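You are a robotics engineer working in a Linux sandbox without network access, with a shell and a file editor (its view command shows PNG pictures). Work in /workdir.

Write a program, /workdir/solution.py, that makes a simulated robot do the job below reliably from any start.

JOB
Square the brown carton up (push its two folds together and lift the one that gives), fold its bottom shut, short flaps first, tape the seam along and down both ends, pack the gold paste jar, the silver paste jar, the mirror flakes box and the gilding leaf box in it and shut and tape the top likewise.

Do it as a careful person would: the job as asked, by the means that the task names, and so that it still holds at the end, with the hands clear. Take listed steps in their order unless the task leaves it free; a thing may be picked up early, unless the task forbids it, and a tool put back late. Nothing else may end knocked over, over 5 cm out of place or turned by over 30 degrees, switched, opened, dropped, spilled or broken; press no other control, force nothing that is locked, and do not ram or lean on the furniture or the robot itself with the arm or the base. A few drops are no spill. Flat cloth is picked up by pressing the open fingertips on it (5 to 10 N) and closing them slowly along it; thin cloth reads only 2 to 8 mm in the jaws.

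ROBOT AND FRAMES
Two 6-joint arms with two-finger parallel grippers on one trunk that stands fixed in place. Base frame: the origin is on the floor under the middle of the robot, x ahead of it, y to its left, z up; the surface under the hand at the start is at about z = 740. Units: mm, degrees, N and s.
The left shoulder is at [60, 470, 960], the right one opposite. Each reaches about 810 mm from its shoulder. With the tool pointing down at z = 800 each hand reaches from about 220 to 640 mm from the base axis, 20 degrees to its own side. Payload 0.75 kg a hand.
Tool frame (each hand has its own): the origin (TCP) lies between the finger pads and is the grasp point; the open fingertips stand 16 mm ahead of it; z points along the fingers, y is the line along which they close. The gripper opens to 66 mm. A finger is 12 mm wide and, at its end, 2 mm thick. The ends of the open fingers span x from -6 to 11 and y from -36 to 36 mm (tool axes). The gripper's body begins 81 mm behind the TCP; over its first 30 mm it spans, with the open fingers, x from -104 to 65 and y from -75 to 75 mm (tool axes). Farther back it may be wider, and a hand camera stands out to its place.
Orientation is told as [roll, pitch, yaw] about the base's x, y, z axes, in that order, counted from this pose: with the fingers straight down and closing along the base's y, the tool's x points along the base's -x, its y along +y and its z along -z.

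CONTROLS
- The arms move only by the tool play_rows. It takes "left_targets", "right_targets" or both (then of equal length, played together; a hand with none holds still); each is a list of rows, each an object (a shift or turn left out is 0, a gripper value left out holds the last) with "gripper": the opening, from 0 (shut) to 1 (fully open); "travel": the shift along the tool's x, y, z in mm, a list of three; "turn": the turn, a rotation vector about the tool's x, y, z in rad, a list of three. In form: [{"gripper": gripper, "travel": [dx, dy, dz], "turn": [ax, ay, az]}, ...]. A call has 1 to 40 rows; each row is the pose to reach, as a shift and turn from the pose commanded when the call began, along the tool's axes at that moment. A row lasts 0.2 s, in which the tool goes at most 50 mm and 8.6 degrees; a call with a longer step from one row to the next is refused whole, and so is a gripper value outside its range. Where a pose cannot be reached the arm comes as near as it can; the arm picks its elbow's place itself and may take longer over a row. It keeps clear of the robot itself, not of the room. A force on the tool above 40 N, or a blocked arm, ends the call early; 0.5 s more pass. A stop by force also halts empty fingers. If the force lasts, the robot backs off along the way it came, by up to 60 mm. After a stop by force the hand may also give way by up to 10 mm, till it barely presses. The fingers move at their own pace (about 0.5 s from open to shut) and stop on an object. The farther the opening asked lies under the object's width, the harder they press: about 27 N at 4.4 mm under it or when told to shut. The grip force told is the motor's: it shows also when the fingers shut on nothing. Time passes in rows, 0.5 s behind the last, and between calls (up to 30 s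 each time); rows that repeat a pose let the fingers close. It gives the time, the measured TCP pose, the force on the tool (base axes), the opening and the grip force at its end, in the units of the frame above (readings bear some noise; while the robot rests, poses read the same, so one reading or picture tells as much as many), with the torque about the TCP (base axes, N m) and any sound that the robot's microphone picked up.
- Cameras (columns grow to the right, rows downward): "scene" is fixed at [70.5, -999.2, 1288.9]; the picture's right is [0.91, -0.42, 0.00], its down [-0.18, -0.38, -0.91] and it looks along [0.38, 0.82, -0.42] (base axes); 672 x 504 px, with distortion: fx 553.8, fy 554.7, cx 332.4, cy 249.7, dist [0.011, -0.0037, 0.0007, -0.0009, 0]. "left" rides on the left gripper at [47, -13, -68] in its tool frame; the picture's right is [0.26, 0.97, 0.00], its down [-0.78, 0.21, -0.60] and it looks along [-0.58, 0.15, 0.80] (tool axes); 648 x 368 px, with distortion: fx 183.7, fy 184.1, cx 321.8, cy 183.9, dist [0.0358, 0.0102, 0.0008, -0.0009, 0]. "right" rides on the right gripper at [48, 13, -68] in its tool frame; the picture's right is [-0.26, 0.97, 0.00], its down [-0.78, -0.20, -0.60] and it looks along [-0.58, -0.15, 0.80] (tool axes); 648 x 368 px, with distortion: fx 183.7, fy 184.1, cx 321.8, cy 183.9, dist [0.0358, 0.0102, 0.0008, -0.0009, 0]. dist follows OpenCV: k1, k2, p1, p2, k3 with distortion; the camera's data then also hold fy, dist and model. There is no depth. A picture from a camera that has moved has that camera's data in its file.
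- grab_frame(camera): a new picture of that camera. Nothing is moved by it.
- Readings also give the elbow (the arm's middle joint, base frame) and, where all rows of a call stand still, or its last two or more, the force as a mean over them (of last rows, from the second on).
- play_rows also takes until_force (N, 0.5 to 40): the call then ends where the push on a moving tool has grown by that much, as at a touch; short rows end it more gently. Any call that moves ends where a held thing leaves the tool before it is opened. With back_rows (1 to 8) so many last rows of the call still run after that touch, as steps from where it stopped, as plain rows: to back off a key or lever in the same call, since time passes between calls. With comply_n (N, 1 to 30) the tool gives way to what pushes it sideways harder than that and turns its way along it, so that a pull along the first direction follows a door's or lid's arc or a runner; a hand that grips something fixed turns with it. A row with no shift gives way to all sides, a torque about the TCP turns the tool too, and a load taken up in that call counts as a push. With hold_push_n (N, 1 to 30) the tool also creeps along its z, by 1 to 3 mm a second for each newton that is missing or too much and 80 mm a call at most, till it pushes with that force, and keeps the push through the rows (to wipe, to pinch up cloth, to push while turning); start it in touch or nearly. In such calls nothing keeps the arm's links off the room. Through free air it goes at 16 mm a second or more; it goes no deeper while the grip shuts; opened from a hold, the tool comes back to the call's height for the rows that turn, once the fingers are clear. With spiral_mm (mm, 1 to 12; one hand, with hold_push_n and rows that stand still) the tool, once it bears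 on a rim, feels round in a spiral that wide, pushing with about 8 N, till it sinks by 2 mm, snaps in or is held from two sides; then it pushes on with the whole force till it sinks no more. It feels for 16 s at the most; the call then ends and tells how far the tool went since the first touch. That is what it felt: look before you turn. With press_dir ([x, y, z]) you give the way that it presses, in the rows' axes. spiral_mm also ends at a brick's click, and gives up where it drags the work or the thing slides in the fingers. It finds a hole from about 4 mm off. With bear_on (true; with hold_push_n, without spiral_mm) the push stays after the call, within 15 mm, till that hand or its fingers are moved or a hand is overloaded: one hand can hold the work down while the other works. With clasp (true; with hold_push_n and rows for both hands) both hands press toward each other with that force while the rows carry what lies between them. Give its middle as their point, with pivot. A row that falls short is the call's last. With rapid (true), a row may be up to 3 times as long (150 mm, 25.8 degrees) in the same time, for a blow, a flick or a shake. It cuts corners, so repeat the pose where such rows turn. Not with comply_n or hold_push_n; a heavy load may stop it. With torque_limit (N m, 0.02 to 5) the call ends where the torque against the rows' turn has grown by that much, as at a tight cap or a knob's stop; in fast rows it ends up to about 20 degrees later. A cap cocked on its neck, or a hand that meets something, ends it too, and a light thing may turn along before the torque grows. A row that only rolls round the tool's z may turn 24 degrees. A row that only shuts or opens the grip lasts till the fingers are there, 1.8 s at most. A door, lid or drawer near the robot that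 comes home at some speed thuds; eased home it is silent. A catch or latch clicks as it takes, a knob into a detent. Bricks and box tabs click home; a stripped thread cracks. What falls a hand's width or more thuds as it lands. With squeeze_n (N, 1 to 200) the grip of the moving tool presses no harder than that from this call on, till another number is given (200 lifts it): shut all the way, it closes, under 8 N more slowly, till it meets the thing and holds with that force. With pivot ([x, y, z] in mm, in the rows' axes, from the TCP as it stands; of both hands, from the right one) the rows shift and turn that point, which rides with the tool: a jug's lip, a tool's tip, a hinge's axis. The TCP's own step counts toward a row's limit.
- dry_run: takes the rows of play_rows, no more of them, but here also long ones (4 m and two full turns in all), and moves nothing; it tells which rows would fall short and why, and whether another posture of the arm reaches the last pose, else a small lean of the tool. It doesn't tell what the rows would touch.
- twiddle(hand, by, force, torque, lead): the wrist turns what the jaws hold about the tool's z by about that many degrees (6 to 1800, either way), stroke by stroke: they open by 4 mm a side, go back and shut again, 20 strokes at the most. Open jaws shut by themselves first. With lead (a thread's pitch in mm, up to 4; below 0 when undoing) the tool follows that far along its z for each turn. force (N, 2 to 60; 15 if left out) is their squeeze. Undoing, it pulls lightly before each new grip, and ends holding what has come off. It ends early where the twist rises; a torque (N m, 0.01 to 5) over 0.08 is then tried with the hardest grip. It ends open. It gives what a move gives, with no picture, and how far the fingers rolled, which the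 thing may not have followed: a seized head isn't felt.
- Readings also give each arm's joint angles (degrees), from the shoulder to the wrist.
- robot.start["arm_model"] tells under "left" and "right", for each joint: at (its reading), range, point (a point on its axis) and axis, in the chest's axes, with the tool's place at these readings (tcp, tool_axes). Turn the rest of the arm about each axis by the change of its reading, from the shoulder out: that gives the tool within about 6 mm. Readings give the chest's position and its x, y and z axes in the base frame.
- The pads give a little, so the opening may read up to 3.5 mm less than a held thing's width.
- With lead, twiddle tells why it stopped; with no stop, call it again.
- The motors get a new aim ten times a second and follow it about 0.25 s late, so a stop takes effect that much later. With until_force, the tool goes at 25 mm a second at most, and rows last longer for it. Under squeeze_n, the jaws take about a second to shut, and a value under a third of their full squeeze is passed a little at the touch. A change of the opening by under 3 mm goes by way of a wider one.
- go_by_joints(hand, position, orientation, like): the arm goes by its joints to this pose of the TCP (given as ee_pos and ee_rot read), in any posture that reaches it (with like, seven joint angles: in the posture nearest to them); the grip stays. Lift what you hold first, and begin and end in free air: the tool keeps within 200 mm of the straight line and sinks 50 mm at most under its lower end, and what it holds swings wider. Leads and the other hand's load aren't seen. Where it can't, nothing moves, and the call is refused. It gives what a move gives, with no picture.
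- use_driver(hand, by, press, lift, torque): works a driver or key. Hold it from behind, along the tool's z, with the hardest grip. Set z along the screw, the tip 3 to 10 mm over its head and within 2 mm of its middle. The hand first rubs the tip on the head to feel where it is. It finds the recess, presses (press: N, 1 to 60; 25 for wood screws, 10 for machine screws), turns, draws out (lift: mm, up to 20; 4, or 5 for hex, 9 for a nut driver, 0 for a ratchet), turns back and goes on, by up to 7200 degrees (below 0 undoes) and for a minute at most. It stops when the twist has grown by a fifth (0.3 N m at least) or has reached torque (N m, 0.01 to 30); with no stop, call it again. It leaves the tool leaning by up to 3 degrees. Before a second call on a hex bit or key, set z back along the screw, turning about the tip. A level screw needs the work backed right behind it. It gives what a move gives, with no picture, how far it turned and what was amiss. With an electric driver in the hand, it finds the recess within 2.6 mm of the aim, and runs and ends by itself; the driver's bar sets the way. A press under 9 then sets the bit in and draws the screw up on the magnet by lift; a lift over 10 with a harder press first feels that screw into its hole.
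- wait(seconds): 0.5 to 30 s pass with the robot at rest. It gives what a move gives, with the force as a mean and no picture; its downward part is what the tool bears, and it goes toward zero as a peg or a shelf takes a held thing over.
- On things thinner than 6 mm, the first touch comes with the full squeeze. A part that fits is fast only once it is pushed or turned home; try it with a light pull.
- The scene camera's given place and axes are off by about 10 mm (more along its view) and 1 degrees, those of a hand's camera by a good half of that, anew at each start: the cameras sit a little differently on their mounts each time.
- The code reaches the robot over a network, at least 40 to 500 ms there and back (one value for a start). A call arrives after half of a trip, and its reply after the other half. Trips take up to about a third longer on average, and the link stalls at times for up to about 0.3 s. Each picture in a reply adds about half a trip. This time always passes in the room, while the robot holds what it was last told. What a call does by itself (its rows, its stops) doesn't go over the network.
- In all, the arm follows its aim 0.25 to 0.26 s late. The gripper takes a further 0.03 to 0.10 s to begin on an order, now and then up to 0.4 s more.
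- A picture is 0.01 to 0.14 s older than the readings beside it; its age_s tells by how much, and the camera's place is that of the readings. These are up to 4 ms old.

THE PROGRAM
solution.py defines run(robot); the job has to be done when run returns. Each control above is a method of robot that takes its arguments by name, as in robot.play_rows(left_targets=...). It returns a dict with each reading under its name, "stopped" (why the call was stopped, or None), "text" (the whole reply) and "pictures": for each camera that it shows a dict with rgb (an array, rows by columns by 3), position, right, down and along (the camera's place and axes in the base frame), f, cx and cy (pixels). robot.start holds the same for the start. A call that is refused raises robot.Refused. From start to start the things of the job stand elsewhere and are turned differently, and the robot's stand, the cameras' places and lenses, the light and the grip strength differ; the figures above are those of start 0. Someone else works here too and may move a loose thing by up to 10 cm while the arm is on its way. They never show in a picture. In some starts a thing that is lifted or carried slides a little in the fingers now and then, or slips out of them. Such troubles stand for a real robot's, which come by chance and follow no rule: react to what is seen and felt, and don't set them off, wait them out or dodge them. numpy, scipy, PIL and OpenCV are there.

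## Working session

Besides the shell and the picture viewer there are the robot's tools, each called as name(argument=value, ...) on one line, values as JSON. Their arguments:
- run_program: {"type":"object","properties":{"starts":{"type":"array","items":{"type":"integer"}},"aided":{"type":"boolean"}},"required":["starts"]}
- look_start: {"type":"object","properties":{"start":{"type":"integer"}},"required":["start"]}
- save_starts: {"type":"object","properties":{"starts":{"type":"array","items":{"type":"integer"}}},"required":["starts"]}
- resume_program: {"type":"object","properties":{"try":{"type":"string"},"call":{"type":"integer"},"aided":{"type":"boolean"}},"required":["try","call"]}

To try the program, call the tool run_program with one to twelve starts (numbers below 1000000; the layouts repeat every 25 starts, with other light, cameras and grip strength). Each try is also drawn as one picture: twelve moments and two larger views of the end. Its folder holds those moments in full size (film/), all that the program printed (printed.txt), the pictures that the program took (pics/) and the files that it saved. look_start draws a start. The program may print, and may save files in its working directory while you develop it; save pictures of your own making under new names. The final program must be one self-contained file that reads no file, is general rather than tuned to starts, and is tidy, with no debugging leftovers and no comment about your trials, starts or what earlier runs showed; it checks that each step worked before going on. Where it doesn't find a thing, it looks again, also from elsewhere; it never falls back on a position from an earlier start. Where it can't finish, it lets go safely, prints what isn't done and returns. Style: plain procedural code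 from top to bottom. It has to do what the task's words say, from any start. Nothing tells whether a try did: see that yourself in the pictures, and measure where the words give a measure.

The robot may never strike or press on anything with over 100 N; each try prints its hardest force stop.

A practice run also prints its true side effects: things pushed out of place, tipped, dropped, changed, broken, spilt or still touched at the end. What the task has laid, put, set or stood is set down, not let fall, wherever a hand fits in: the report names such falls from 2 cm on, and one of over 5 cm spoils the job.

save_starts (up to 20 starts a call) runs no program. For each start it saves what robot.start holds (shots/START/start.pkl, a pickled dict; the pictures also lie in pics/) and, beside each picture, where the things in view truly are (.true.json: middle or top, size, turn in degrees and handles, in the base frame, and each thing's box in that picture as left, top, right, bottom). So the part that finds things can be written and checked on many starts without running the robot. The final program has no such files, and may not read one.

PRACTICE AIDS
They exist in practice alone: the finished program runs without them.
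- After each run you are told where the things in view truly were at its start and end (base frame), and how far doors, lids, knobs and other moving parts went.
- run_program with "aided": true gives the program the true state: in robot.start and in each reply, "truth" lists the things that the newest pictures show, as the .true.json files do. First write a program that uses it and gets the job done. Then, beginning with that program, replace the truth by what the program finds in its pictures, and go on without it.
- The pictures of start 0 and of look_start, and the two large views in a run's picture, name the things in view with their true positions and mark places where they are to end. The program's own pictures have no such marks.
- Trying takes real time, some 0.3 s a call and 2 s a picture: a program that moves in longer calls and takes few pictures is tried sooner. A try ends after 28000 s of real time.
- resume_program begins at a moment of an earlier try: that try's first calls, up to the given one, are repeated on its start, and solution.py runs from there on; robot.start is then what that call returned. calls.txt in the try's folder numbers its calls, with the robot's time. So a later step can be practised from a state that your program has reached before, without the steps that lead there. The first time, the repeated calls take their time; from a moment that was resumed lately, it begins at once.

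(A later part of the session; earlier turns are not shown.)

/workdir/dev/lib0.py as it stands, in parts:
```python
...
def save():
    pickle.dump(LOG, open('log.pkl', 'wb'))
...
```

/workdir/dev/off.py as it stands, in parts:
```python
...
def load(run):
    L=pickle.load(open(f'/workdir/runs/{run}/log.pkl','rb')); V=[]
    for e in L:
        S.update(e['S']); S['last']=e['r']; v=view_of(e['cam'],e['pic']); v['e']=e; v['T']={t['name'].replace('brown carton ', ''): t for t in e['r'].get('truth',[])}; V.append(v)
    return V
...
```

```bash
cd /workdir/dev; cat arm.py; cat cam.py
```

```text
import cv2
import numpy as np
from scipy.ndimage import map_coordinates
from scipy.optimize import least_squares
from scipy.spatial.transform import Rotation as Rot

X, Y, Z = np.eye(3)
TABLE = 740.0
SIDE = {"left": -1, "right": 1}
DOWN = np.diag([-1.0, 1.0, -1.0])
FLANGE = np.array([[0, 0, 1.0], [0, 1, 0], [-1, 0, 0]])
HAND = 199.744
Q_MIN = np.array([-175, -104, 2, -175, -105, -175.0])
Q_MAX = np.array([175, 70, 178, 175, 126, 175.0])
# How far the servos give, in degrees per N m, and the dead band of their friction.
GIVE = np.array([0.3, 0.185, 0.12, 0.6, 0.3, 0.6])
STICK = np.array([0.13, 0.55, 0.42, 0.1, 0.2, 0.15])
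STICK_LOAD = np.array([0, 0.08, 0, 0, 0, 0])

S = {}


def vec(*a):
    return np.array(a, float)


def unit(v):
    return np.asarray(v, float) / np.linalg.norm(v)


def rot(axis, deg):
    return cv2.Rodrigues(np.asarray(axis, float) * np.radians(deg))[0]


def turn_of(R):
    return Rot.from_matrix(R).as_rotvec(degrees=True)


def wrap(a, period=360):
    return (a + period / 2) % period - period / 2


def frame(z, y):
    """Tool axes with the fingers along z and closing as nearly along y as can be."""
    z = unit(z)
    y = unit(y - z * (z @ y))
    return np.column_stack([np.cross(y, z), y, z])


def compose(a, b):
    return a[0] + a[1] @ b[0], a[1] @ b[1]


def inverse(a):
    return -a[1].T @ a[0], a[1].T


def nudge(a, x):
    return a[0] + x[:3], rot(x[3:6], 1) @ a[1]


def between(a, b, t):
    return a[0] + (b[0] - a[0]) * t, a[1] @ rot(turn_of(a[1].T @ b[1]), t)


def shoulder(hand):
    return vec(60, -470 * SIDE[hand], 960)


def chain(hand, q):
    """Tool pose, elbow, wrist and joint axes at the joint angles q."""
    s = SIDE[hand]
    R = rot(Z, s * q[0]) @ rot(Y, q[1])
    elbow = shoulder(hand) + R @ vec(59.55, 0, 300)
    R = R @ rot(Y, q[2] - 90)
    wrist = elbow + 300 * R[:, 0]
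    axes = [s * Z, R[:, 1], R[:, 1], s * R[:, 0]]
    R = R @ rot(X, s * q[3]) @ rot(Y, q[4])
    axes += [R[:, 1], s * R[:, 0]]
    R = R @ rot(X, s * q[5])
    return (wrist + HAND * R[:, 0], R @ FLANGE), elbow, wrist, np.array(axes)


def fk(hand, q):
    return chain(hand, q)[0]


def weight_torque(hand, q):
    (p, R), elbow, wrist, axes = chain(hand, q)
    base = shoulder(hand)
    kg, at = S["load"][hand]
    parts = [(0.79, base + 0.74 * (elbow - base), 2), (0.74, elbow + 0.57 * (wrist - elbow), 3),
             (0.81, p + R @ vec(-20, 0, -110), 6), (kg, p + R @ at, 6)]
    joints = np.array([base, base, elbow, wrist, wrist, wrist])
    torque = np.zeros(6)
    for mass, c, n in parts:
        arm = c - joints[:n]
        torque[:n] += mass * 9.81e-3 * (arm[:, 0] * axes[:n, 1] - arm[:, 1] * axes[:n, 0])
    return torque


def ik(hand, pose, near=None):
    """Joint angles for a tool pose (elbow up), or None where it is out of reach."""
    s = SIDE[hand]
    w = pose[0] - HAND * pose[1][:, 2] - shoulder(hand)
    d, upper = np.linalg.norm(w), np.hypot(59.55, 300)
    if not 20 < d < upper + 300:
        return None
    waist, rise = np.degrees([np.arctan2(w[1], w[0]), np.arcsin(w[2] / d)])
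    q1 = 90 - rise - np.degrees(np.arccos((upper**2 + d * d - 300**2) / (2 * upper * d)) + np.arctan2(59.55, 300))
    dip = np.degrees(np.arccos((300**2 + d * d - upper**2) / (600 * d))) - rise
    M = (rot(Z, waist) @ rot(Y, dip)).T @ pose[1] @ FLANGE.T
    a, b, c = np.degrees([np.arctan2(M[1, 0], -M[2, 0]), np.arccos(np.clip(M[0, 0], -1, 1)), np.arctan2(M[0, 1], M[0, 2])])
    ways = [vec(s * waist, q1, dip - q1 + 90, wrap(s * a + f), k * b, wrap(s * c + f)) for f, k in ((0, 1), (180, -1))]
    return ways[0] if near is None else min(ways, key=lambda q: np.abs(q - near).sum())


def read_pose(hand):
    r = S["last"]
    return vec(*r[hand + "_ee_pos"]), Rot.from_euler("xyz", r[hand + "_ee_rot"], degrees=True).as_matrix() @ DOWN


def read_joints(hand):
    told = np.delete(vec(*S["last"][hand + "_joint angles"]), 2)
    fine = ik(hand, read_pose(hand), told)
    return fine if fine is not None and np.abs(fine - told).max() < 0.5 else told


def true_joints(hand):
    return read_joints(hand) + S["offset"][hand]


def pose_at(hand, q):
    return compose(S["base"][hand], fk(hand, q))


def joints_for(hand, pose, near=None):
    return ik(hand, compose(inverse(S["base"][hand]), pose), near)


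def tool(hand):
    return pose_at(hand, true_joints(hand))


def aim(hand):
    return pose_at(hand, S["aim"][hand])


def width(hand):
    return S["last"][hand + "_gripper_width"]


def resync(hand):
    """After a stop: take the place where the arm stands as its aim, and tell it so."""
    for key in "lean", "trim":
        S[key][hand] = np.zeros(6)
    S["aim"][hand], S["push"][hand] = true_joints(hand), np.zeros(3)
    p, R = S["sent"][hand] = command(hand, S["aim"][hand], S["push"][hand])
    S["last"] = S["robot"].go_by_joints(hand=hand, position=p.tolist(), like=S["last"][hand + "_joint angles"],
                                        orientation=Rot.from_matrix(R @ DOWN).as_euler("xyz", degrees=True).tolist())


def begin(robot):
    S.update(robot=robot, last=robot.start, sent={}, aim={}, lean={}, trim={}, push={}, grip={h: 1.0 for h in SIDE},
             offset={h: np.zeros(6) for h in SIDE}, mount={h: np.zeros(6) for h in ("left", "right", "scene")},
             load={h: (0.0, np.zeros(3)) for h in SIDE}, held={h: np.zeros((0, 4)) for h in SIDE},
             base={h: (np.zeros(3), np.eye(3)) for h in SIDE})


def push_torque(hand, q, force):
    (p, _), elbow, wrist, axes = chain(hand, q)
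    return np.cross(axes, p - np.array([shoulder(hand)] * 2 + [elbow] + [wrist] * 3)) @ force / 1000


def command(hand, q, force):
    """The pose to ask for so that the soft, sticky joints come to rest at q and push with this force."""
    S["lean"][hand] = np.clip(S["lean"][hand] + (q - S["aim"][hand]) / 0.12, -1, 1)
    S["aim"][hand], S["push"][hand] = q, force
    torque = push_torque(hand, q, force) - weight_torque(hand, q)
    ahead = S["lean"][hand] * (STICK + STICK_LOAD * np.abs(torque))
    return fk(hand, q - S["offset"][hand] + GIVE * torque + ahead + S["trim"][hand])


def steps(a, b, mm, deg):
    return max(np.linalg.norm(b[0] - a[0]) / mm, np.linalg.norm(turn_of(a[1].T @ b[1])) / deg)


def play(paths, grip=None, push=None, **options):
    """Play joint paths, one row for each entry, while the pushes change evenly. Tells whether they ran to their end."""
    S["grip"].update(grip or {})
    count = max(map(len, paths.values()))
    asked = {h: [S["sent"][h]] for h in paths}
    forces = {h: np.linspace(S["push"][h], (push or {}).get(h, S["push"][h]), count + 1) for h in paths}
    for k in range(count):
        new = {h: command(h, path[min(k, len(path) - 1)], forces[h][k + 1]) for h, path in paths.items()}
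        n = int(max(steps(asked[h][-1], new[h], 49, 8.4) for h in paths)) + 1
        for h in paths:
            asked[h] += [between(asked[h][-1], new[h], (i + 1) / n) for i in range(n)]
    for first in range(1, len(asked[h]), 40):
        rows = {}
        for h in paths:
            moves = [compose(inverse(S["sent"][h]), p) for p in asked[h][first:first + 40]]
            rows[h + "_targets"] = [{"gripper": S["grip"][h], "travel": p.tolist(), "turn": np.radians(turn_of(R)).tolist()}
                                    for p, R in moves]
        S["last"] = S["robot"].play_rows(**rows, **options)
        for h in paths:
            S["sent"][h] = asked[h][first:first + 40][-1]
        if S["last"]["stopped"]:
            for h in paths:
                resync(h)
            return False
    return True


class Trouble(Exception):
    pass


def solve(hand, poses, q=None):
    q = S["aim"][hand] if q is None else q
    path = []
    for pose in poses:
        q = joints_for(hand, pose, q)
        if q is None or (q < Q_MIN + 2).any() or (q > Q_MAX - 2).any():
            raise Trouble(f"the {hand} hand can't reach {np.round(pose[0])} {q}")
        path.append(q)
    return path


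def move(goals, mm=30, deg=7, grip=None, **options):
    """Straight moves of one or both hands, at mm and deg a row."""
    n = int(max(steps(aim(h), g, mm, deg) for h, g in goals.items())) + 1
    return play({h: solve(h, [between(aim(h), g, (k + 1) / n) for k in range(n)]) for h, g in goals.items()}, grip, **options)


def swing_path(hand, goal, q0):
    """Joint path through free air: the wrist turns by its joints while the fingertips keep to a line."""
    q1, p0 = joints_for(hand, goal), pose_at(hand, q0)[0]
    if q1 is None:
        raise Trouble(f"the {hand} hand can't reach {np.round(goal[0])}")
    n = int(max(np.abs(q1 - q0).max() / 7.5, np.linalg.norm(goal[0] - p0) / 42)) + 1
    path = []
    for t in np.arange(1, n + 1) / n:
        q = q0 + (q1 - q0) * t
        low = p0[2] + (goal[0][2] - p0[2]) * t - pose_at(hand, q)[0][2]
        reach = np.linalg.norm((fk(hand, q)[0] - shoulder(hand))[:2])
        q[1] -= np.degrees(max(low, 0) / reach)
        path.append(q)
    return path


def swing(goals, grip=None):
    return play({h: swing_path(h, g, S["aim"][h]) for h, g in goals.items()}, grip)


def hold(hands, rows=1, grip=None, **options):
    return play({h: [S["aim"][h]] * rows for h in hands}, grip, **options)


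def jaws(hand, opening, **options):
    hold([hand], 2, {hand: opening}, **options)
    return width(hand)


def settle(*hands, within=1.5):
    """In free air: creep on until the hands are where they were sent."""
    for _ in range(3):
        off = [h for h in hands if np.linalg.norm(tool(h)[0] - aim(h)[0]) > within]
        if not off:
            return
        for h in off:
            miss = S["aim"][h] - true_joints(h)
            stuck = miss * S["lean"][h] > 0
            S["trim"][h] = np.clip(np.where(stuck, S["trim"][h] + 0.8 * miss, 0.5 * S["trim"][h] + 0.3 * miss), -1.5, 1.5)
            S["lean"][h] = np.where(np.abs(miss) > 0.08, np.sign(miss), S["lean"][h])
        hold(off)


def told_camera(pic):
    U, _, V = np.linalg.svd(np.column_stack([pic["right"], pic["down"], pic["along"]]))
    return vec(*pic["position"]), U @ V


def view_of(name, pic):
    view = dict(pic, name=name, seat=told_camera(pic))
    if name in SIDE:
        view.update(q=read_joints(name), seat=compose(inverse(read_pose(name)), view["seat"]), width=width(name))
    return view


def camera(view):
    name = view["name"]
    seat = nudge(view["seat"], S["mount"][name])
    return compose(pose_at(name, view["q"] + S["offset"][name]), seat) if name in SIDE else seat


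def project(view, points, cam=None):
    p, R = cam or camera(view)
    c = (np.asarray(points, float) - p) @ R
    x, y = np.moveaxis(c[..., :2] / np.maximum(c[..., 2:], 1e-3), -1, 0)
    k1, k2, p1, p2 = view["dist"][:4]
    r = np.minimum(x * x + y * y, 9)
    x, y = np.clip(x, -9, 9), np.clip(y, -9, 9)
    d = 1 + k1 * r + k2 * r * r
    return np.stack([view["f"] * (x * d + 2 * p1 * x * y + p2 * (r + 2 * x * x)) + view["cx"],
                     view["fy"] * (y * d + p1 * (r + 2 * y * y) + 2 * p2 * x * y) + view["cy"]], -1)


def rays(view, pixels):
    K = np.array([[view["f"], 0, view["cx"]], [0, view["fy"], view["cy"]], [0, 0, 1]])
    xy = cv2.undistortPointsIter(np.asarray(pixels, float).reshape(-1, 1, 2), K, vec(*view["dist"]), None, None, (3, 30, 1e-5))
    return np.c_[xy[:, 0], np.ones(len(xy))] @ camera(view)[1].T


def on_level(view, pixels, z):
    d, p = rays(view, pixels), camera(view)[0]
    return p + d * ((z - p[2]) / d[:, 2:])


def sample(image, pixels):
    return map_coordinates(image, [pixels[..., 1], pixels[..., 0]], order=1, mode="nearest")


def in_picture(view, pixels, margin=3):
    return ((pixels > margin) & (pixels < vec(*view["rgb"].shape[1::-1]) - 1 - margin)).all(-1)
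```

```bash
cd /workdir/dev; cat room.py; cat dbg.py; cat mk.sh
```

```text
def hand_balls(hand, opening):
    """Balls (x, y, z, radius in the tool's frame) that cover the hand; the first twelve are the fingers."""
    fingers = [(x, s * (opening / 2 + y), z, r) for x, y, z, r in ((3.5, 2, 11, 5), (2, 5, -5, 10), (-10, 12, -25, 11), (10, 12, -25, 11),
                                                                  (-16, 16, -48, 14), (16, 16, -48, 14)) for s in (-1, 1)]
    bar = [(x, y, -85, 16) for x in (-10, 10) for y in (-63, -38, -13, 13, 38, 63)]
    return np.array(fingers + bar + [(54, 13 * SIDE[hand], -82, 13), (33, 13 * SIDE[hand], -84, 9), (-92, 0, -113, 30),
                                     (-52, 0, -125, 20), (-8, 0, -120, 34), (0, 0, -155, 38), (0, 0, -200, 36)])


def arm_balls(hand, q, opening):
    pose, elbow, wrist, _ = chain(hand, q)
    balls = np.vstack([hand_balls(hand, opening), S["held"][hand]])
    t = np.arange(1, 7)[:, None] / 6
    points = np.vstack([pose[0] + balls[:, :3] @ pose[1].T, wrist + t * (elbow - wrist), elbow + t[:4] * (shoulder(hand) - elbow)])
    return S["base"][hand][0] + points @ S["base"][hand][1].T, np.r_[balls[:, 3], [36] * 10]


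def box_distance(points, box):
    p, R, half = box
    d = np.abs((points - p) @ R) - half
    return np.linalg.norm(np.maximum(d, 0), axis=-1) + np.minimum(d.max(-1), 0)


def clearance(hand, path, boxes, opening=66, first=0):
    """The least gap between the arm on this path and the boxes, leaving out the first balls."""
    balls = [arm_balls(hand, q, opening) for q in path]
    points = np.array([p[first:] for p, _ in balls])
    return min([(box_distance(points, box) - balls[0][1][first:]).min() for box in boxes] + [999])


def arm_gap(paths, opening=66):
    gaps = []
    for k in range(max(map(len, paths.values()))):
        (a, ra), (b, rb) = [arm_balls(h, paths[h][min(k, len(paths[h]) - 1)], opening) for h in SIDE]
        gaps.append((np.linalg.norm(a[:, None] - b, axis=2) - ra[:, None] - rb).min())
    return min(gaps)


def ease(path):
    """Degrees that a joint path keeps from the joints' ends, the stretched elbow and the straight wrist."""
    q = np.array(path)
    return min((q - Q_MIN).min(), (Q_MAX - q).min(), (q[:, 2].min() - 20) / 2, np.abs(q[:, 4]).min() - 6)


def trace(hand, poses, q=None):
    """The joint path through these poses, or None where the arm can't follow them."""
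    path = []
    for pose in poses:
        q = joints_for(hand, pose, q)
        if q is None or (path and np.abs(q - path[-1]).max() > 25):
            return None
        path.append(q)
    return path


TABLE_TOP = (vec(500, 0, TABLE - 100), np.eye(3), vec(1000, 2000, 100))
STAND = (vec(-110, 0, 735), np.eye(3), vec(300, 2000, 100))
WALLS = {"left": (-X, 100, 70, 41.6), "right": (X, 100, 70, 41.6), "front": (-Z, 70, 100, 45.5), "back": (Z, 70, 100, 45.5)}
BOARD, FLAP = 3.4, 72


def panels(C, bends):
    """The squared carton's walls and flaps as boxes; bends gives a flap's angle by (wall, end), the top end being 1."""
    boxes = {}
    for wall, (out, far, half, high) in WALLS.items():
        along = np.cross(Y, out)
        boxes[wall] = compose(C, (out * (far + BOARD / 2), np.column_stack([along, Y, out]))) + (vec(half, high, BOARD / 2),)
        for end in 1, -1:
            R = rot(along, -end * bends.get((wall, end), 0)) @ np.column_stack([along, Y, out])
            middle = out * far + end * high * Y + R @ vec(0, end * FLAP / 2, BOARD / 2)
            boxes[wall, end] = compose(C, (middle, R)) + (vec(half - 3, FLAP / 2, BOARD / 2),)
    return boxes
import pickle, time, sys, traceback, copy
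np.set_printoptions(precision=1, suppress=True, linewidth=220)
LOG=[]; OUT=open('out.txt','w'); NC=[0]; STATES={}; READS={}
def P(*a): print(*a,file=OUT,flush=True)
def truth(r=None):
    return {t['name'].replace('brown carton ', ''): t for t in (r or S['last']).get('truth',[])}
def tstr():
    T=truth(); s=''
    for n in ['brown carton']+['red tape gun']*(S['load']['right'][0]>0):
        if n in T: s+=f"{n[-3:]}{[int(x) for x in T[n]['centre']]} y{T[n]['yaw']:.0f} t{T[n]['tilt']} "
    if 'left wall' in T: s+=f"wall {T['left wall']['now']:.1f} "
    elif 'right wall' in T: s+=f"wall {T['right wall']['now']:.0f} "
    elif 'back wall' in T: s+=f"wall {180-T['back wall']['now']:.0f} "
    for e in('bottom','top'):
        s+=e[0].upper()+':'+','.join(f"{w[0]}{T[f'{w} {e} flap']['now']:.0f}" for w in('left','right','front','back') if f'{w} {e} flap' in T)+' '
    return s
def rep(tag,*hands):
    r=S['last']; s=f"#{NC[0]} {r['time_s']:.0f}s {tag}: "
    for h in hands: s+=f"{h[0].upper()} {tool(h)[0].round()} e{tool(h)[0]-aim(h)[0]} F{vec(*r[h+'_contact_force']).round()} w{width(h)} "
    extra={k:v for k,v in r.items() if k not in('text','time_s','truth','pictures','arm_model') and not k.startswith(('left_','right_','chest')) and 'joints allow' not in k and 'stop' not in k and v}
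    P(s+tstr(),extra or '')
def shot(cam,tag=''):
    pic=S['robot'].grab_frame(camera=cam)['pictures'][cam]
    keep(cam,pic,tag); return pic
def keep(cam,pic,tag=''):
    LOG.append(dict(tag=tag,cam=cam,pic=pic,r={k:v for k,v in S['last'].items() if k not in('text','pictures')},n=NC[0],S=copy.deepcopy({k:v for k,v in S.items() if k in('offset','mount','load','grip','base')})))
    cv2.imwrite(f's{NC[0]:03d}_{cam}_{tag}.png',pic['rgb'][...,::-1])
class Spy:
    def __init__(s,r): s.r=r; s.start=r.start; s.Refused=r.Refused
    def __getattr__(s,n):
        def f(**k):
            STATES[NC[0]]=copy.deepcopy({k:v for k,v in S.items() if k not in('robot','last','views')})
            x=getattr(s.r,n)(**k); NC[0]+=1
            if x.get('stopped'): P(f'#{NC[0]} STOPPED',x['stopped'][:110])
            if 'time_s' in x: READS[NC[0]]={k:v for k,v in x.items() if k not in('text','pictures')}
            return x
        return f
def restore(run,call):
    S.update(pickle.load(open(f'/workdir/runs/{run}/states.pkl','rb'))[call]); NC[0]=call; 
def run(robot):
    begin(Spy(robot)); t=time.time()
    try: experiment()
    except Exception: P(traceback.format_exc()); print('EXC')
    STATES[NC[0]]=copy.deepcopy({k:v for k,v in S.items() if k not in('robot','last','views')})
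    pickle.dump(LOG,open('log.pkl','wb')); pickle.dump(STATES,open('states.pkl','wb')); pickle.dump(READS,open('reads.pkl','wb')); P("real",round(time.time()-t),"calls",NC[0])
def usecal(n):
    c=pickle.load(open('/workdir/v/cals.pkl','rb'))
    for h in SIDE: S['offset'][h],S['mount'][h],S['base'][h]=c[n,h]; resync(h)

def cs(a): return np.cos(np.radians(a)),np.sin(np.radians(a))
def flatframe():
    T=truth(); c=vec(*T['brown carton']['centre']); R=rot(Z,T['brown carton']['yaw']); c[2]=740
    return (lambda a,b,z:c+R@vec(a,b,z)),R[:,0],R[:,1]
def shift_item(n,to,h='left'):
    t=truth()[n]; p=vec(*t['centre']); p[2]=764; R=rot(Z,wrap(t['yaw']+40,180)-40 if 'box' in n else -30)@DOWN; to=vec(*to,764)
    swing({h:(p+70*Z,R)},{h:1}); move({h:(p,R)},mm=20); jaws(h,0); move({h:(p+70*Z,R)}); move({h:(to+70*Z,R)}); move({h:(to,R)},mm=20); jaws(h,1); move({h:(to+90*Z,R)})

def drag(h,to,yaw):
    W,u,v=flatframe(); d=wrap(yaw-truth()['brown carton']['yaw']); R=rot(Z,40*SIDE[h]-d/2)@DOWN; to=vec(*to,740)+98*rot(Z,yaw)[:,0]
    swing({h:tip(W(98,0,70),R)},{h:1}); move({h:tip(W(98,0,18),R)},mm=15); move({h:tip(W(98,0,12),R)},mm=3,push={h:-9*Z}); rep('press',h)
    move({h:tip(to+12*Z,R)},mm=10,deg=4); rep('dragged',h)
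    move({h:tip(to+12*Z,rot(Z,d)@R)},mm=10,deg=4); rep('dragged',h); move({h:tip(to+100*Z,rot(Z,d)@R)},push={h:0*Z})
def square():
    W,u,v=flatframe(); B=('left','right')
    c,s=cs(55); RL=frame(u*c-Z*s,-Z); RR=frame(-u*c-Z*s,Z)
    w=8.3/c-4
    tipL=lambda a,z:tip(W(a,0,z),RL,(3.5,-2,16)); tipR=lambda a,z:tip(W(a,0,z),RR,(3.5,w/2+2,16))
    swing({'left':tipL(-112,70),'right':tipR(254,70)},{'left':0,'right':w/66})
    move({'left':tipL(-108,8),'right':tipR(248,14)},mm=12); settle(*B)
    move({'left':tipL(-107,2),'right':tipR(247,8)},mm=2,push={h:-3*Z for h in B})
    move({'left':tipL(-100,2),'right':tipR(240,8)},mm=2,push={'left':-3*Z+10*u,'right':-2*Z-10*u}); rep('touch',*B)
    for f,z in ((18,9),(24,22)):
        move({'left':tipL(-100,2),'right':tipR(240,z)},mm=1.5,push={'left':-3*Z+f*u,'right':-f*u}); rep(f'push{f}',*B)
    arc=lambda a,r=0:tipR(100+(140+r)*cs(a)[0],3.4+(140+r)*cs(a)[1])
    def go(a0,a1,push): 
        play({'right':solve('right',[arc(a) for a in np.linspace(a0,a1,int(abs(a1-a0)/3)+2)[1:]]),'left':[S['aim']['left']]},push=push); rep(f'a{a1}',*B)
    a0=5
    for a,f in((20,18),(70,12)):
        d=unit(W(-100,0,3)-W(100+140*cs(a)[0],0,3+140*cs(a)[1]))
        go(a0,a,{'right':f*d,'left':-3*Z-f*(d@u)*u}); a0=a
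    go(70,80,{'right':-4*u-10*Z,'left':0*Z})
    move({'left':tipL(-150,70)}); move({'left':tipL(-220,170)})
    go(80,110,{'right':-9*Z}); go(110,136,{'right':-8*Z+u}); hold(['right'],10); go(136,100,{'right':-6*Z}); go(100,70,{'right':0*Z})
    move({'right':arc(65,50)}); rep('REST')

def cpose():
    """true pose of the squared carton: centre, axes u (length), v (to top), w (front->back)"""
    T=truth(); a=90
    for n,f in(('left wall',0),('right wall',0),('back wall',1)):
        if n in T: a=180-T[n]['now'] if f else T[n]['now']
    c,s=cs(a); A=[];B=[]
    mid={'left':vec(-100-1.7*s,0,1.7*c),'right':vec(100+1.7*s,0,-1.7*c),'front':vec(-70*c,0,-70*s-1.7),'back':vec(70*c,0,70*s+1.7)}
    nrm={'left':vec(s,0,-c),'right':vec(-s,0,c),'front':Z,'back':-Z}
    for w,m in mid.items():
        n='brown carton' if w=='front' else w+' wall'
        if n in T: A.append(m);B.append(T[n]['centre'])
        for e,k in(('top',1),('bottom',-1)):
            n=f'{w} {e} flap'
            if n in T: A.append(m+Y*k*(45.5 if w in('front','back') else 41.6)); B.append(T[n]['pivot'])
    A=np.array(A);B=np.array(B); R=Rot.align_vectors(B-B.mean(0),A-A.mean(0))[0].as_matrix()
    return B.mean(0)-R@A.mean(0),R
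def crep():
    p,R=cpose(); P('   carton',p,'u',(R[:,0]*100).round(),'v',(R[:,1]*100).round())
def turn_path(C,axis,sign,E):
    p,R=C; u=R[:,axis]; rest=turn_of(E[1]@(rot(u,sign*90)@R).T); path=[]
    for t in np.linspace(0,1,25):
        k=np.clip((t-.1)/.8,0,1); q=p+(E[0]-p)*k; q[2]+=(740+175-q[2])*min(1,np.sin(np.pi*t)*1.3)
        path.append((q,rot(rest,k)@rot(u,sign*90*k)@R))
    return path
def clasps(h,path,axis,sign,boxes):
    p,R=path[0]; u=R[:,axis]; d=u*np.sign(u[1])*SIDE[h]; out=[]
    for az in(15,25,35,45,55,65,75):
      for flip,beta in((1,20),(1,30),(1,40),(-1,20),(-1,35),(-1,50)):
        m=rot(u,-sign*az)@Z; c,s=cs(beta); z_=d*c-m*s; x_=flip*(-m*c-d*s); Rh=np.column_stack([x_,np.cross(z_,x_),z_])
        g=compose(inverse(path[0]),(p-d*(103.4 if axis==0 else 73.4)+12*m-Rh@vec(3.5-5.5*flip,0,16),Rh))
        qs=trace(h,[compose(c,g) for c in path])
        if qs: out.append((min(ease(qs),clearance(h,qs,boxes)/2),az,flip,beta,g))
    return max(out,key=lambda o:o[0]) if out else (-99,0,0,0,None)
def quarter(C,axis,sign,to,dyaw,z):
    B=('left','right'); p,R=C
    E=(vec(*to,z),rot(Z,dyaw)@rot(R[:,axis],sign*90)@R); path=turn_path(C,axis,sign,E)
    G={h:clasps(h,path,axis,sign,[TABLE_TOP,STAND]) for h in B}; P([G[h][:4] for h in B])
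    inw=lambda C,h:C[1][:,axis]*np.sign(R[1,axis])*SIDE[h]
    at=lambda C,gap,up=0:{h:nudge(compose(C,G[h][4]),np.r_[-gap*inw(C,h)+up*Z,0,0,0]) for h in B}
    swing(at(C,30,90),{h:1 for h in B}); move(at(C,15)); settle(*B)
    move(at(C,0),mm=4,push={h:6*inw(C,h) for h in B}); rep('clasp',*B)
    for k in range(1,25,3):
        play({h:solve(h,[at(between(path[i-1],path[i],t),0)[h] for i in range(k,k+3) for t in(.5,1)]) for h in B},push={h:6*inw(path[k+2],h) for h in B}); rep('turned',*B)
        c=cpose(); P('    off',(c[0]-path[k+2][0])@c[1],turn_of(path[k+2][1].T@c[1]),[turn_of(aim(h)[1].T@tool(h)[1]) for h in B])
    move(at(E,20),mm=6,push={h:0*Z for h in B}); move(at(E,30,100)); rep('free'); crep()
def rim():
    """frame of the upper rim: origin at long hinge level, x along the seam (towards -y or +x), z up"""
    p,R=cpose(); a=unit(R[:,0]*[1,1,0]); a*=np.sign(a@[1,-1,0])
    return p+45.5*R[:,1]*np.sign(R[2,1]),np.column_stack([a,np.cross(Z,a),Z])
def tip(p,R,off=(3.5,0,16)): return (p-R@vec(*off),R)
#!/bin/bash
cd /workdir/dev; cat arm.py cam.py room.py ${@:2} dbg.py $1 > ../solution.py; python3 mock.py
```

```bash
cd /workdir/dev; cat e15.py; echo ------; cat e16.py; echo ------; cat mock.py; echo -----; cat off.py; cat ../runs/024_start7/out.txt | cut -c1-220; ls ../runs/024_start7 ../runs/024_start7/film
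```

```text
def experiment():
    restore('022_start7',56); h='right'; B=('left','right')
    g=compose(inverse(cpose()),tool(h)); E=(vec(390,-120,740+118),rot(Z,-90)@rot(X,-90))
    move({h:compose((E[0]+25*Z,E[1]),g)},mm=15); move({h:compose(E,g)},mm=5); rep('down',h)
    jaws(h,.7); q,Rh=aim(h); move({h:(q+50*Z,Rh)}); rep('free'); crep()
    move({h:(q+vec(-70,-150,70),Rh)})
    o,F=rim() if cpose()[1][2,1]<-.9 else (vec(390,-120,903),rot(Z,-90)); a=F[:,0]
    def at(h,ang,r=50,gap=0):
        out=a*SIDE[h]; c,s=cs(ang); t=np.interp(ang,[0,90,135],[45,25,18])
        R=frame(-out*cs(t)[1]-Z*cs(t)[0],-a)
        return tip(o+100*out-3.9*Z+r*(Z*c-out*s)+(4+gap)*(out*c+Z*s),R)
    swing({h:at(h,0,60,30) for h in B},{h:0 for h in B}); move({h:at(h,0,50,8) for h in B}); settle(*B)
    def go(a0,a1): play({h:solve(h,[at(h,x) for x in np.linspace(a0,a1,int(abs(a1-a0)/7)+2)]) for h in B}); rep(f'f{a1}',*B)
    for top in(45,90,110,130):
        go(0,top); go(top,0)
    shot('scene')
------
def experiment():
    restore('023_start7',72); B=('left','right')
    o,F=rim(); a=F[:,0]
    def at(h,ang,r=50,gap=0):
        out=a*SIDE[h]; c,s=cs(ang); t=np.interp(ang,[0,90,135],[45,25,18])
        R=frame(-out*cs(t)[1]-Z*cs(t)[0],-a)
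        return tip(o+100*out-3.9*Z+r*(Z*c-out*s)+(4+gap)*(out*c+Z*s),R)
    def go(a0,a1,r=50): play({h:solve(h,[at(h,x,r) for x in np.linspace(a0,a1,int(abs(a1-a0)/7)+2)]) for h in B}); rep(f'f{a1}')
    go(0,50)
    for top,t in((100,4),(100,25),(130,4),(130,25),(155,1)):
        go(50,top); S['last']=S['robot'].wait(seconds=t); rep(f'wait{t}',*B); go(top,50)
    S['last']=S['robot'].wait(seconds=20); rep('later')
    shot('scene')
------
"""mock.py START | RUN CALL : kinematic dry run of solution.py"""
import sys,os,pickle,re,numpy as np
os.makedirs('/tmp/mock',exist_ok=True); os.chdir('/tmp/mock')
src=open('/workdir/solution.py').read(); G={}; exec(compile(src,'/workdir/solution.py','exec'),G)
m=re.search(r"\n    restore\('(\w+)',(\d+)\)",src)
n=int(m[1].split('start')[1]) if m else int(sys.argv[1]) if len(sys.argv)>1 else 7
st=pickle.load(open(f'/workdir/shots/{n%25}/start.pkl','rb'))
import json,glob
st['truth']=[t for f in glob.glob(f'/workdir/shots/{n%25}/pics/*.true.json') for t in json.load(open(f))['things']]
if m:
    R=pickle.load(open(f'/workdir/runs/{m[1]}/reads.pkl','rb')); st.update(R[max(k for k in R if k<=int(m[2]))])
S=G['S']; Rot=G['Rot']; seen={}
class M:
    start=st; Refused=RuntimeError
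    def __init__(s): s.r=dict(st); s.r['stopped']=None
    def put(s,h,pose):
        q=G['ik'](h,pose,np.delete(s.r[h+'_joint angles'],2))
        if q is None: print('  unreachable command',h,pose[0].round()); return
        d=np.abs(q-np.delete(s.r[h+'_joint angles'],2)).max()
        if d>20 and seen.setdefault((G['NC'][0],h),0)==0: seen[G['NC'][0],h]=1; print(f"  call {G['NC'][0]+1} {h} joint jump {d:.0f}",q.round())
        s.r[h+'_joint angles']=list(np.insert(q,2,0))
    def done(s):
        r=dict(s.r)
        for h in S['aim']:
            q=S['aim'][h]-S['offset'][h]; p,R=G['fk'](h,q); r[h+'_joint angles']=list(np.insert(q,2,0))
            r[h+'_ee_pos']=list(p); r[h+'_ee_rot']=list(Rot.from_matrix(R@G['DOWN']).as_euler('xyz',degrees=True))
        return r
    def play_rows(s,**k):
        for h in G['SIDE']:
            for row in k.get(h+'_targets',[]):
                s.put(h,G['compose'](S['sent'][h],(np.array(row['travel']),G['rot'](np.degrees(row['turn']),1)))); s.r[h+'_gripper_width']=66*row['gripper']
        s.r['time_s']+=.8+.2*max(len(k.get(h+'_targets',[])) for h in G['SIDE']); return s.done()
    def go_by_joints(s,**k): return s.done()
    def wait(s,**k): return s.done()
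    def grab_frame(s,camera): return {'pictures':{camera:st['pictures'][camera]}}
G['run'](M()); o=open('out.txt').read()
print(o[o.index('Traceback'):][-700:] if 'Traceback' in o else 'mock ok')
-----
import pickle,glob,sys
for f in ['arm','cam']: exec(open(f'/workdir/dev/{f}.py').read())
np.set_printoptions(precision=1,suppress=True,linewidth=220)
def load(run):
    L=pickle.load(open(f'/workdir/runs/{run}/log.pkl','rb')); V=[]
    for e in L:
        S.update(e['S']); S['last']=e['r']; v=view_of(e['cam'],e['pic']); v['e']=e; v['T']={t['name'].replace('brown carton ', ''): t for t in e['r'].get('truth',[])}; V.append(v)
    return V
def rectify(v,F,xs,ys,z,k):
    gx,gy=np.meshgrid(np.arange(*xs,1/k),np.arange(ys[1],ys[0],-1/k))
    uv=project(v,np.stack([gx,gy,0*gx+z],-1)@F[1].T+F[0]).astype(np.float32)
    im=cv2.remap(v['rgb'][...,::-1],uv[...,0],uv[...,1],cv2.INTER_CUBIC); o=im.copy()
    for x in range(xs[0],xs[1],20): cv2.line(o,(int((x-xs[0])*k),0),(int((x-xs[0])*k),9999),(0,255,0),1); cv2.putText(im,str(x),(int((x-xs[0])*k)+2,12),0,.4,(255,255,255))
    for y in range(ys[0],ys[1],20): cv2.line(o,(0,int((ys[1]-y)*k)),(9999,int((ys[1]-y)*k)),(0,255,0),1); cv2.putText(im,str(y),(2,int((ys[1]-y)*k)-2),0,.4,(255,255,255))
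    return cv2.addWeighted(im,.75,o,.25,0)
#73 136s f50: ton[322, -115, 856] y-91 t90 wall 87.2 B:l61,r64,f0,b-1 T:l0,r-0,b1  
#74 138s f100: ton[321, -115, 856] y-91 t90 wall 87.2 B:l93,r98,f0,b-1 T:l0,r-0,b0  
#75 143s wait4: L [400. -63. 912.] e[ 1.4 -0.3  3.7] F[-3.  5.  2.] w0.0 R [ 397. -175.  909.] e[1.  1.5 1.3] F[-5. -4.  1.] w0.0 ton[321, -115, 856] y-91 t90 wall 87.2 B:l93,r98,f0,b-1 T:l0,r-0,b0  
#76 145s f50: ton[321, -115, 856] y-91 t90 wall 87.2 B:l61,r64,f0,b-1 T:l0,r-0,b0  
#77 148s f100: ton[321, -115, 856] y-91 t90 wall 87.2 B:l93,r98,f-0,b-1 T:l0,r-0,b1  
#78 173s wait25: L [400. -64. 910.] e[ 1.4 -1.2  2.5] F[-0.  2.  3.] w0.0 R [ 398. -174.  909.] e[2.  2.2 0.8] F[-2. -2.  1.] w0.0 ton[321, -115, 856] y-91 t90 wall 87.2 B:l95,r98,f-0,b-1 T:l0,r-0,b1  
#79 176s f50: ton[321, -115, 856] y-91 t90 wall 87.2 B:l61,r64,f-0,b-1 T:l0,r-0,b1  
#80 179s f130: ton[321, -114, 856] y-91 t90 wall 87.1 B:l120,r124,f-0,b-1 T:l0,r-0,b0  
#81 183s wait4: L [398. -57. 887.] e[-0.6 -1.6  3.4] F[ 2. -3.  3.] w0.0 R [ 395. -181.  885.] e[-0.9  2.6  1. ] F[1. 1. 5.] w0.0 ton[320, -114, 856] y-91 t90 wall 87.1 B:l123,r125,f-0,b-1 T:l0,r-0,b0  
#82 187s f50: ton[321, -115, 856] y-91 t90 wall 87.2 B:l72,r74,f-0,b-1 T:l0,r-0,b1  
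#83 190s f130: ton[321, -114, 856] y-91 t90 wall 87.1 B:l123,r125,f-0,b-1 T:l0,r-0,b0  
#84 216s wait25: L [397. -56. 882.] e[-1.6 -0.3 -2.4] F[ 0. -0.  3.] w0.0 R [ 394. -183.  883.] e[-1.6  1.  -1.3] F[-0.  0.  2.] w0.0 ton[321, -114, 856] y-91 t90 wall 87.1 B:l128,r129,f-0,b-1 T:l0,r-0,b-0  
#85 219s f50: ton[322, -114, 856] y-91 t90 wall 87.2 B:l77,r78,f-0,b-1 T:l0,r-0,b0  
#86 223s f155: ton[321, -114, 856] y-90 t90 wall 86.6 B:l138,r137,f-0,b-1 T:l0,r-0,b0  
#87 224s wait1: L [394. -47. 879.] e[-4.8 -7.2  9.3] F[  8. -17.   2.] w0.0 R [ 395. -188.  877.] e[-0.2 11.3  7.8] F[ 6. 12. 10.] w0.0 ton[320, -114, 856] y-90 t90 wall 86.6 B:l137,r137,f-0,b-1 T:l0,r-0,b-0  
#88 228s f50: ton[322, -115, 856] y-91 t90 wall 87.2 B:l81,r81,f-0,b-1 T:l0,r-0,b0  
#89 249s later: ton[322, -115, 856] y-91 t90 wall 87.2 B:l81,r81,f-0,b-1 T:l0,r-0,b0  
real 108 calls 90
../runs/024_start7:
calls.txt
film
film.png
log.pkl
out.txt
pics
printed.txt
reads.pkl
s090_scene_.png
solution.py
states.pkl

../runs/024_start7/film:
00_89s.png
01_94s.png
02_109s.png
03_115s.png
04_124s.png
05_133s.png
06_173s.png
07_183s.png
08_215s.png
09_228s.png
10_249s.png
11_249s.png
```

```bash
cd /workdir; python3 -c "
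import pickle
R=pickle.load(open('runs/024_start7/reads.pkl','rb'))
r=R[max(R)]
for t in r['truth']: print(t)
" | cut -c1-330
```

```text
{'name': 'brown carton', 'centre': [322.0, -115.0, 856.0], 'size': [200.0, 91.0, 4.0], 'yaw': -91.0, 'tilt': 90, 'foot_top_z': [811.0, 902.0]}
{'name': 'gold paste jar', 'centre': [519.0, 256.0, 758.0], 'size': [52.0, 52.0, 36.0], 'yaw': 19.0, 'tilt': 0, 'foot_top_z': [740.0, 776.0]}
{'name': 'brown carton inside', 'top': [393.0, -116.0, 896.0], 'size': [188.0, 128.0], 'yaw': -91.0}
{'name': 'silver paste jar', 'centre': [589.0, 261.0, 758.0], 'size': [52.0, 52.0, 36.0], 'yaw': -123.0, 'tilt': 0, 'foot_top_z': [740.0, 776.0]}
{'name': 'mirror flakes box', 'centre': [610.0, 169.0, 757.0], 'size': [80.0, 46.0, 34.0], 'yaw': 85.0, 'tilt': 0, 'foot_top_z': [740.0, 774.0]}
{'name': 'gilding leaf box', 'centre': [431.0, 245.0, 754.0], 'size': [85.0, 50.0, 28.0], 'yaw': -179.0, 'tilt': 0, 'foot_top_z': [740.0, 768.0]}
{'name': 'brown carton right bottom flap', 'centre': [394.0, -186.0, 904.0], 'handles': [[373.0, -158.0, 908.0]], 'moves': 'turns', 'axis': [-1.0, 0.06, 0.0], 'pivot': [392.0, -221.0, 898.0], 'now': 81.3, 'shut_open': [90.0, 0.0]}
{'name': 'brown carton left bottom flap', 'centre': [393.0, -53.0, 904.0], 'handles': [[413.0, -81.0, 908.0]], 'moves': 'turns', 'axis': [1.0, -0.06, 0.0], 'pivot': [395.0, -17.0, 898.0], 'now': 81.0, 'shut_open': [90.0, 0.0]}
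{'name': 'brown carton right wall', 'centre': [392.0, -221.0, 856.0], 'moves': 'turns', 'axis': [0.0, 0.0, 1.0], 'pivot': [322.0, -215.0, 856.0], 'now': 87.2, 'shut_open': [90.0, 0.0]}
{'name': 'brown carton back bottom flap', 'centre': [466.0, -123.0, 938.0], 'handles': [[466.0, -156.0, 965.0]], 'moves': 'turns', 'axis': [-0.01, -1.0, 0.0], 'pivot': [465.0, -123.0, 902.0], 'now': -0.9, 'shut_open': [90.0, 0.0]}
{'name': 'brown carton left wall', 'centre': [395.0, -17.0, 856.0], 'moves': 'turns', 'axis': [0.0, 0.0, 1.0], 'pivot': [465.0, -23.0, 856.0], 'now': 87.2, 'shut_open': [90.0, 0.0]}
{'name': 'brown carton front bottom flap', 'centre': [322.0, -115.0, 938.0], 'handles': [[322.0, -83.0, 965.0]], 'moves': 'turns', 'axis': [0.01, 1.0, 0.0], 'pivot': [322.0, -115.0, 902.0], 'now': -0.1, 'shut_open': [90.0, 0.0]}
{'name': 'brown carton back wall', 'centre': [465.0, -123.0, 856.0], 'moves': 'turns', 'axis': [0.0, 0.0, 1.0], 'pivot': [462.0, -223.0, 856.0], 'now': 92.8, 'shut_open': [90.0, 0.0]}
{'name': 'brown carton right top flap', 'centre': [392.0, -221.0, 779.0], 'handles': [[392.0, -221.0, 752.0]], 'moves': 'turns', 'axis': [1.0, -0.06, 0.0], 'pivot': [392.0, -221.0, 815.0], 'now': -0.0, 'shut_open': [90.0, 0.0]}
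{'name': 'brown carton left top flap', 'centre': [395.0, -17.0, 779.0], 'handles': [[395.0, -17.0, 752.0]], 'moves': 'turns', 'axis': [-1.0, 0.06, 0.0], 'pivot': [395.0, -17.0, 815.0], 'now': 0.0, 'shut_open': [90.0, 0.0]}
{'name': 'brown carton back top flap', 'centre': [465.0, -123.0, 775.0], 'handles': [[465.0, -123.0, 748.0]], 'moves': 'turns', 'axis': [0.01, 1.0, 0.0], 'pivot': [465.0, -123.0, 811.0], 'now': 0.1, 'shut_open': [90.0, 0.0]}
```

View /workdir/runs/024_start7/s090_scene_.png

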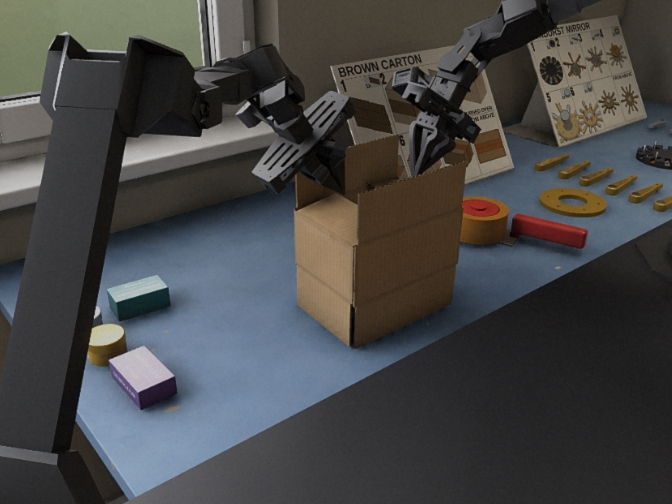

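```bash
cd /workdir; ls v | head -80; cat dev/e5.py | head -50; cat dev/mont.py
```

```text
a.png
cal.pkl
cals.pkl
f_left00.png
f_left01.png
f_left02.png
f_left03.png
f_left04.png
f_left05.png
f_left06.png
f_left07.png
f_left08.png
f_left09.png
f_left10.png
f_left11.png
f_left12.png
f_left13.png
f_left14.png
f_left15.png
f_left16.png
f_left17.png
f_left18.png
f_left19.png
f_left20.png
f_left21.png
f_right00.png
f_right01.png
f_right02.png
f_right03.png
f_right04.png
f_right05.png
f_right06.png
f_right07.png
f_right08.png
f_right09.png
f_right10.png
f_right11.png
f_right12.png
f_right13.png
f_right14.png
f_right15.png
f_right16.png
f_right17.png
f_right18.png
f_right19.png
f_right20.png
f_right21.png
m0.png
m1.png
stiff.pkl
def experiment():
    a7=truth()['brown carton']['centre'][0]<400
    usecal(7 if a7 else 19)
    if a7: shift_item('gold paste jar',(520,255)); shift_item('silver paste jar',(590,260))
    else: shift_item('gold paste jar',(300,260)); shift_item('silver paste jar',(380,265))
    W,u,v=flatframe()
    c,s=cs(50); RL=frame(u*c-Z*s,-Z)
    RR=frame(-Z,-v) if a7 else frame(-u*c-Z*s,Z)
    tipL=lambda a,z:(W(a,0,z)-16*RL[:,2],RL); tipR=lambda a,z:(W(a+(7 if a7 else 0),0,z)-16*RR[:,2],RR)
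    swing({'left':tipL(-112,70),'right':tipR(254,70)},{'left':0,'right':1 if a7 else 0})
    zr=1 if a7 else 7
    move({'left':tipL(-110,4),'right':tipR(250,zr+1)},mm=12); settle('left','right'); rep('down','left','right')
    move({'left':tipL(-110,-3)},mm=2); rep('table','left')
    move({'left':tipL(-102,-1),'right':tipR(243,zr)},mm=2); rep('touch','left','right'); shot('left'); shot('right')
    for k in (4,8,12,16):
        move({'left':tipL(-102+k,-1),'right':tipR(243-k,zr+(k-4))},mm=2); rep(f'push{k}','left','right')
    shot('scene')
    for a in (15,22,30):
        c,s=cs(a); move({'right':tipR(100+140*c-12,zr-5+140*s)},mm=3); rep(f'a{a}','left','right')
        if truth()['left wall']['now']<4: break
import sys,glob,os
from PIL import Image, ImageDraw
# mont.py out cols scale files...
out,cols,sc=sys.argv[1],int(sys.argv[2]),float(sys.argv[3])
fs=sys.argv[4:]
ims=[Image.open(f).convert('RGB') for f in fs]
ims=[i.resize((int(i.width*sc),int(i.height*sc)),Image.LANCZOS) for i in ims]
w=max(i.width for i in ims)
rows=[ims[i:i+cols] for i in range(0,len(ims),cols)]
H=[max(i.height for i in r) for r in rows]
M=Image.new('RGB',(w*min(cols,len(ims)),sum(H)))
for k,(i,f) in enumerate(zip(ims,fs)):
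    ImageDraw.Draw(i).text((3,3),os.path.basename(f),fill=(255,255,0))
    M.paste(i,((k%cols)*w,sum(H[:k//cols])))
M.save(out)
```

```bash
cd /workdir; ls runs/003_start1 | head -40; ls runs/004_start7 | head -60; ls runs/005_start7 2>/dev/null| head; ls runs/005_start19 runs/006_start7
```

```text
calls.txt
film
film.png
pics
printed.txt
solution.py
calls.txt
film
film.png
log.pkl
pics
printed.txt
solution.py
calls.txt
film
film.png
log.pkl
out.txt
pics
printed.txt
s004_left_.png
s005_right_.png
s006_scene_.png
runs/005_start19:
calls.txt
film
film.png
log.pkl
out.txt
pics
printed.txt
s003_right_.png
s005_right_.png
s007_right_.png
s012_right_.png
s015_right_.png
s016_scene_.png
solution.py
states.pkl

runs/006_start7:
calls.txt
film
film.png
log.pkl
out.txt
pics
printed.txt
s009_scene_.png
s013_scene_.png
s018_scene_.png
solution.py
states.pkl
```

```bash
cd /workdir; python3 dev/mont.py v/a.png 2 1 runs/005_start19/s00*_right_.png runs/005_start19/s016_scene_.png; ls shots/0/pics; python3 - <<'E'
import json,glob
for n in range(25):
    for f in glob.glob(f'/workdir/shots/{n}/pics/*.true.json'):
        for t in json.load(open(f))['things']:
            if 'leaf' in t['name'] and 'box' not in t['name'] or 'sheet' in t['name'] or 'instr' in t['name']: print(n,f[-22:],t)
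E
```

```text
000_left.json
000_left.png
000_left.true.json
000_right.json
000_right.png
000_right.true.json
000_scene.json
000_scene.png
000_scene.true.json
```

View /workdir/v/a.png

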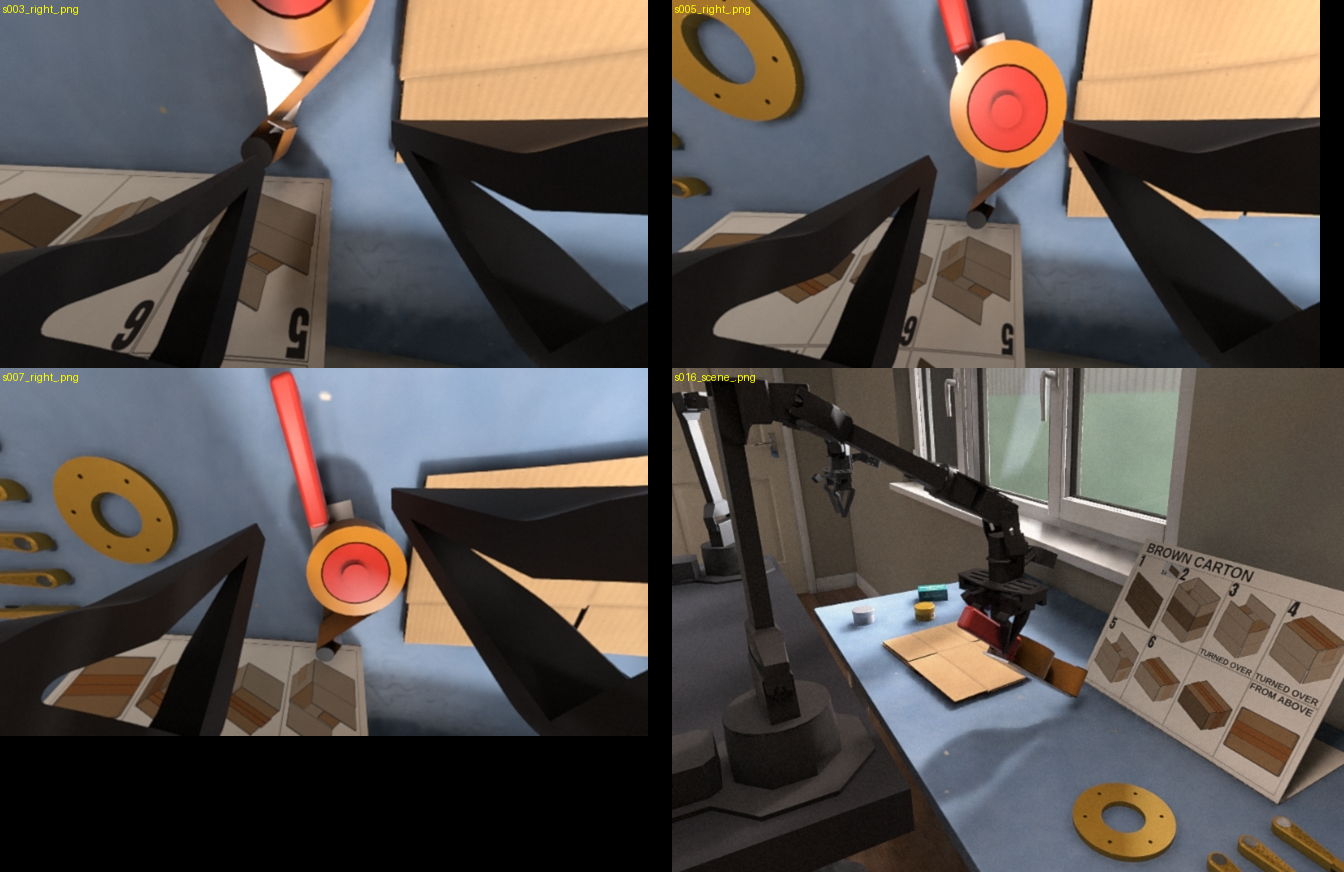

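```bash
cd /workdir; python3 - <<'E'
from PIL import Image
a=Image.open('runs/005_start19/s003_right_.png').crop((200,0,400,190)).resize((600,570),Image.LANCZOS)
b=Image.open('runs/005_start19/s016_scene_.png').crop((270,190,470,380)).resize((600,570),Image.LANCZOS)
M=Image.new('RGB',(1200,570)); M.paste(a,(0,0)); M.paste(b,(600,0)); M.save('v/a.png')
E
```

```text
(no output)
```

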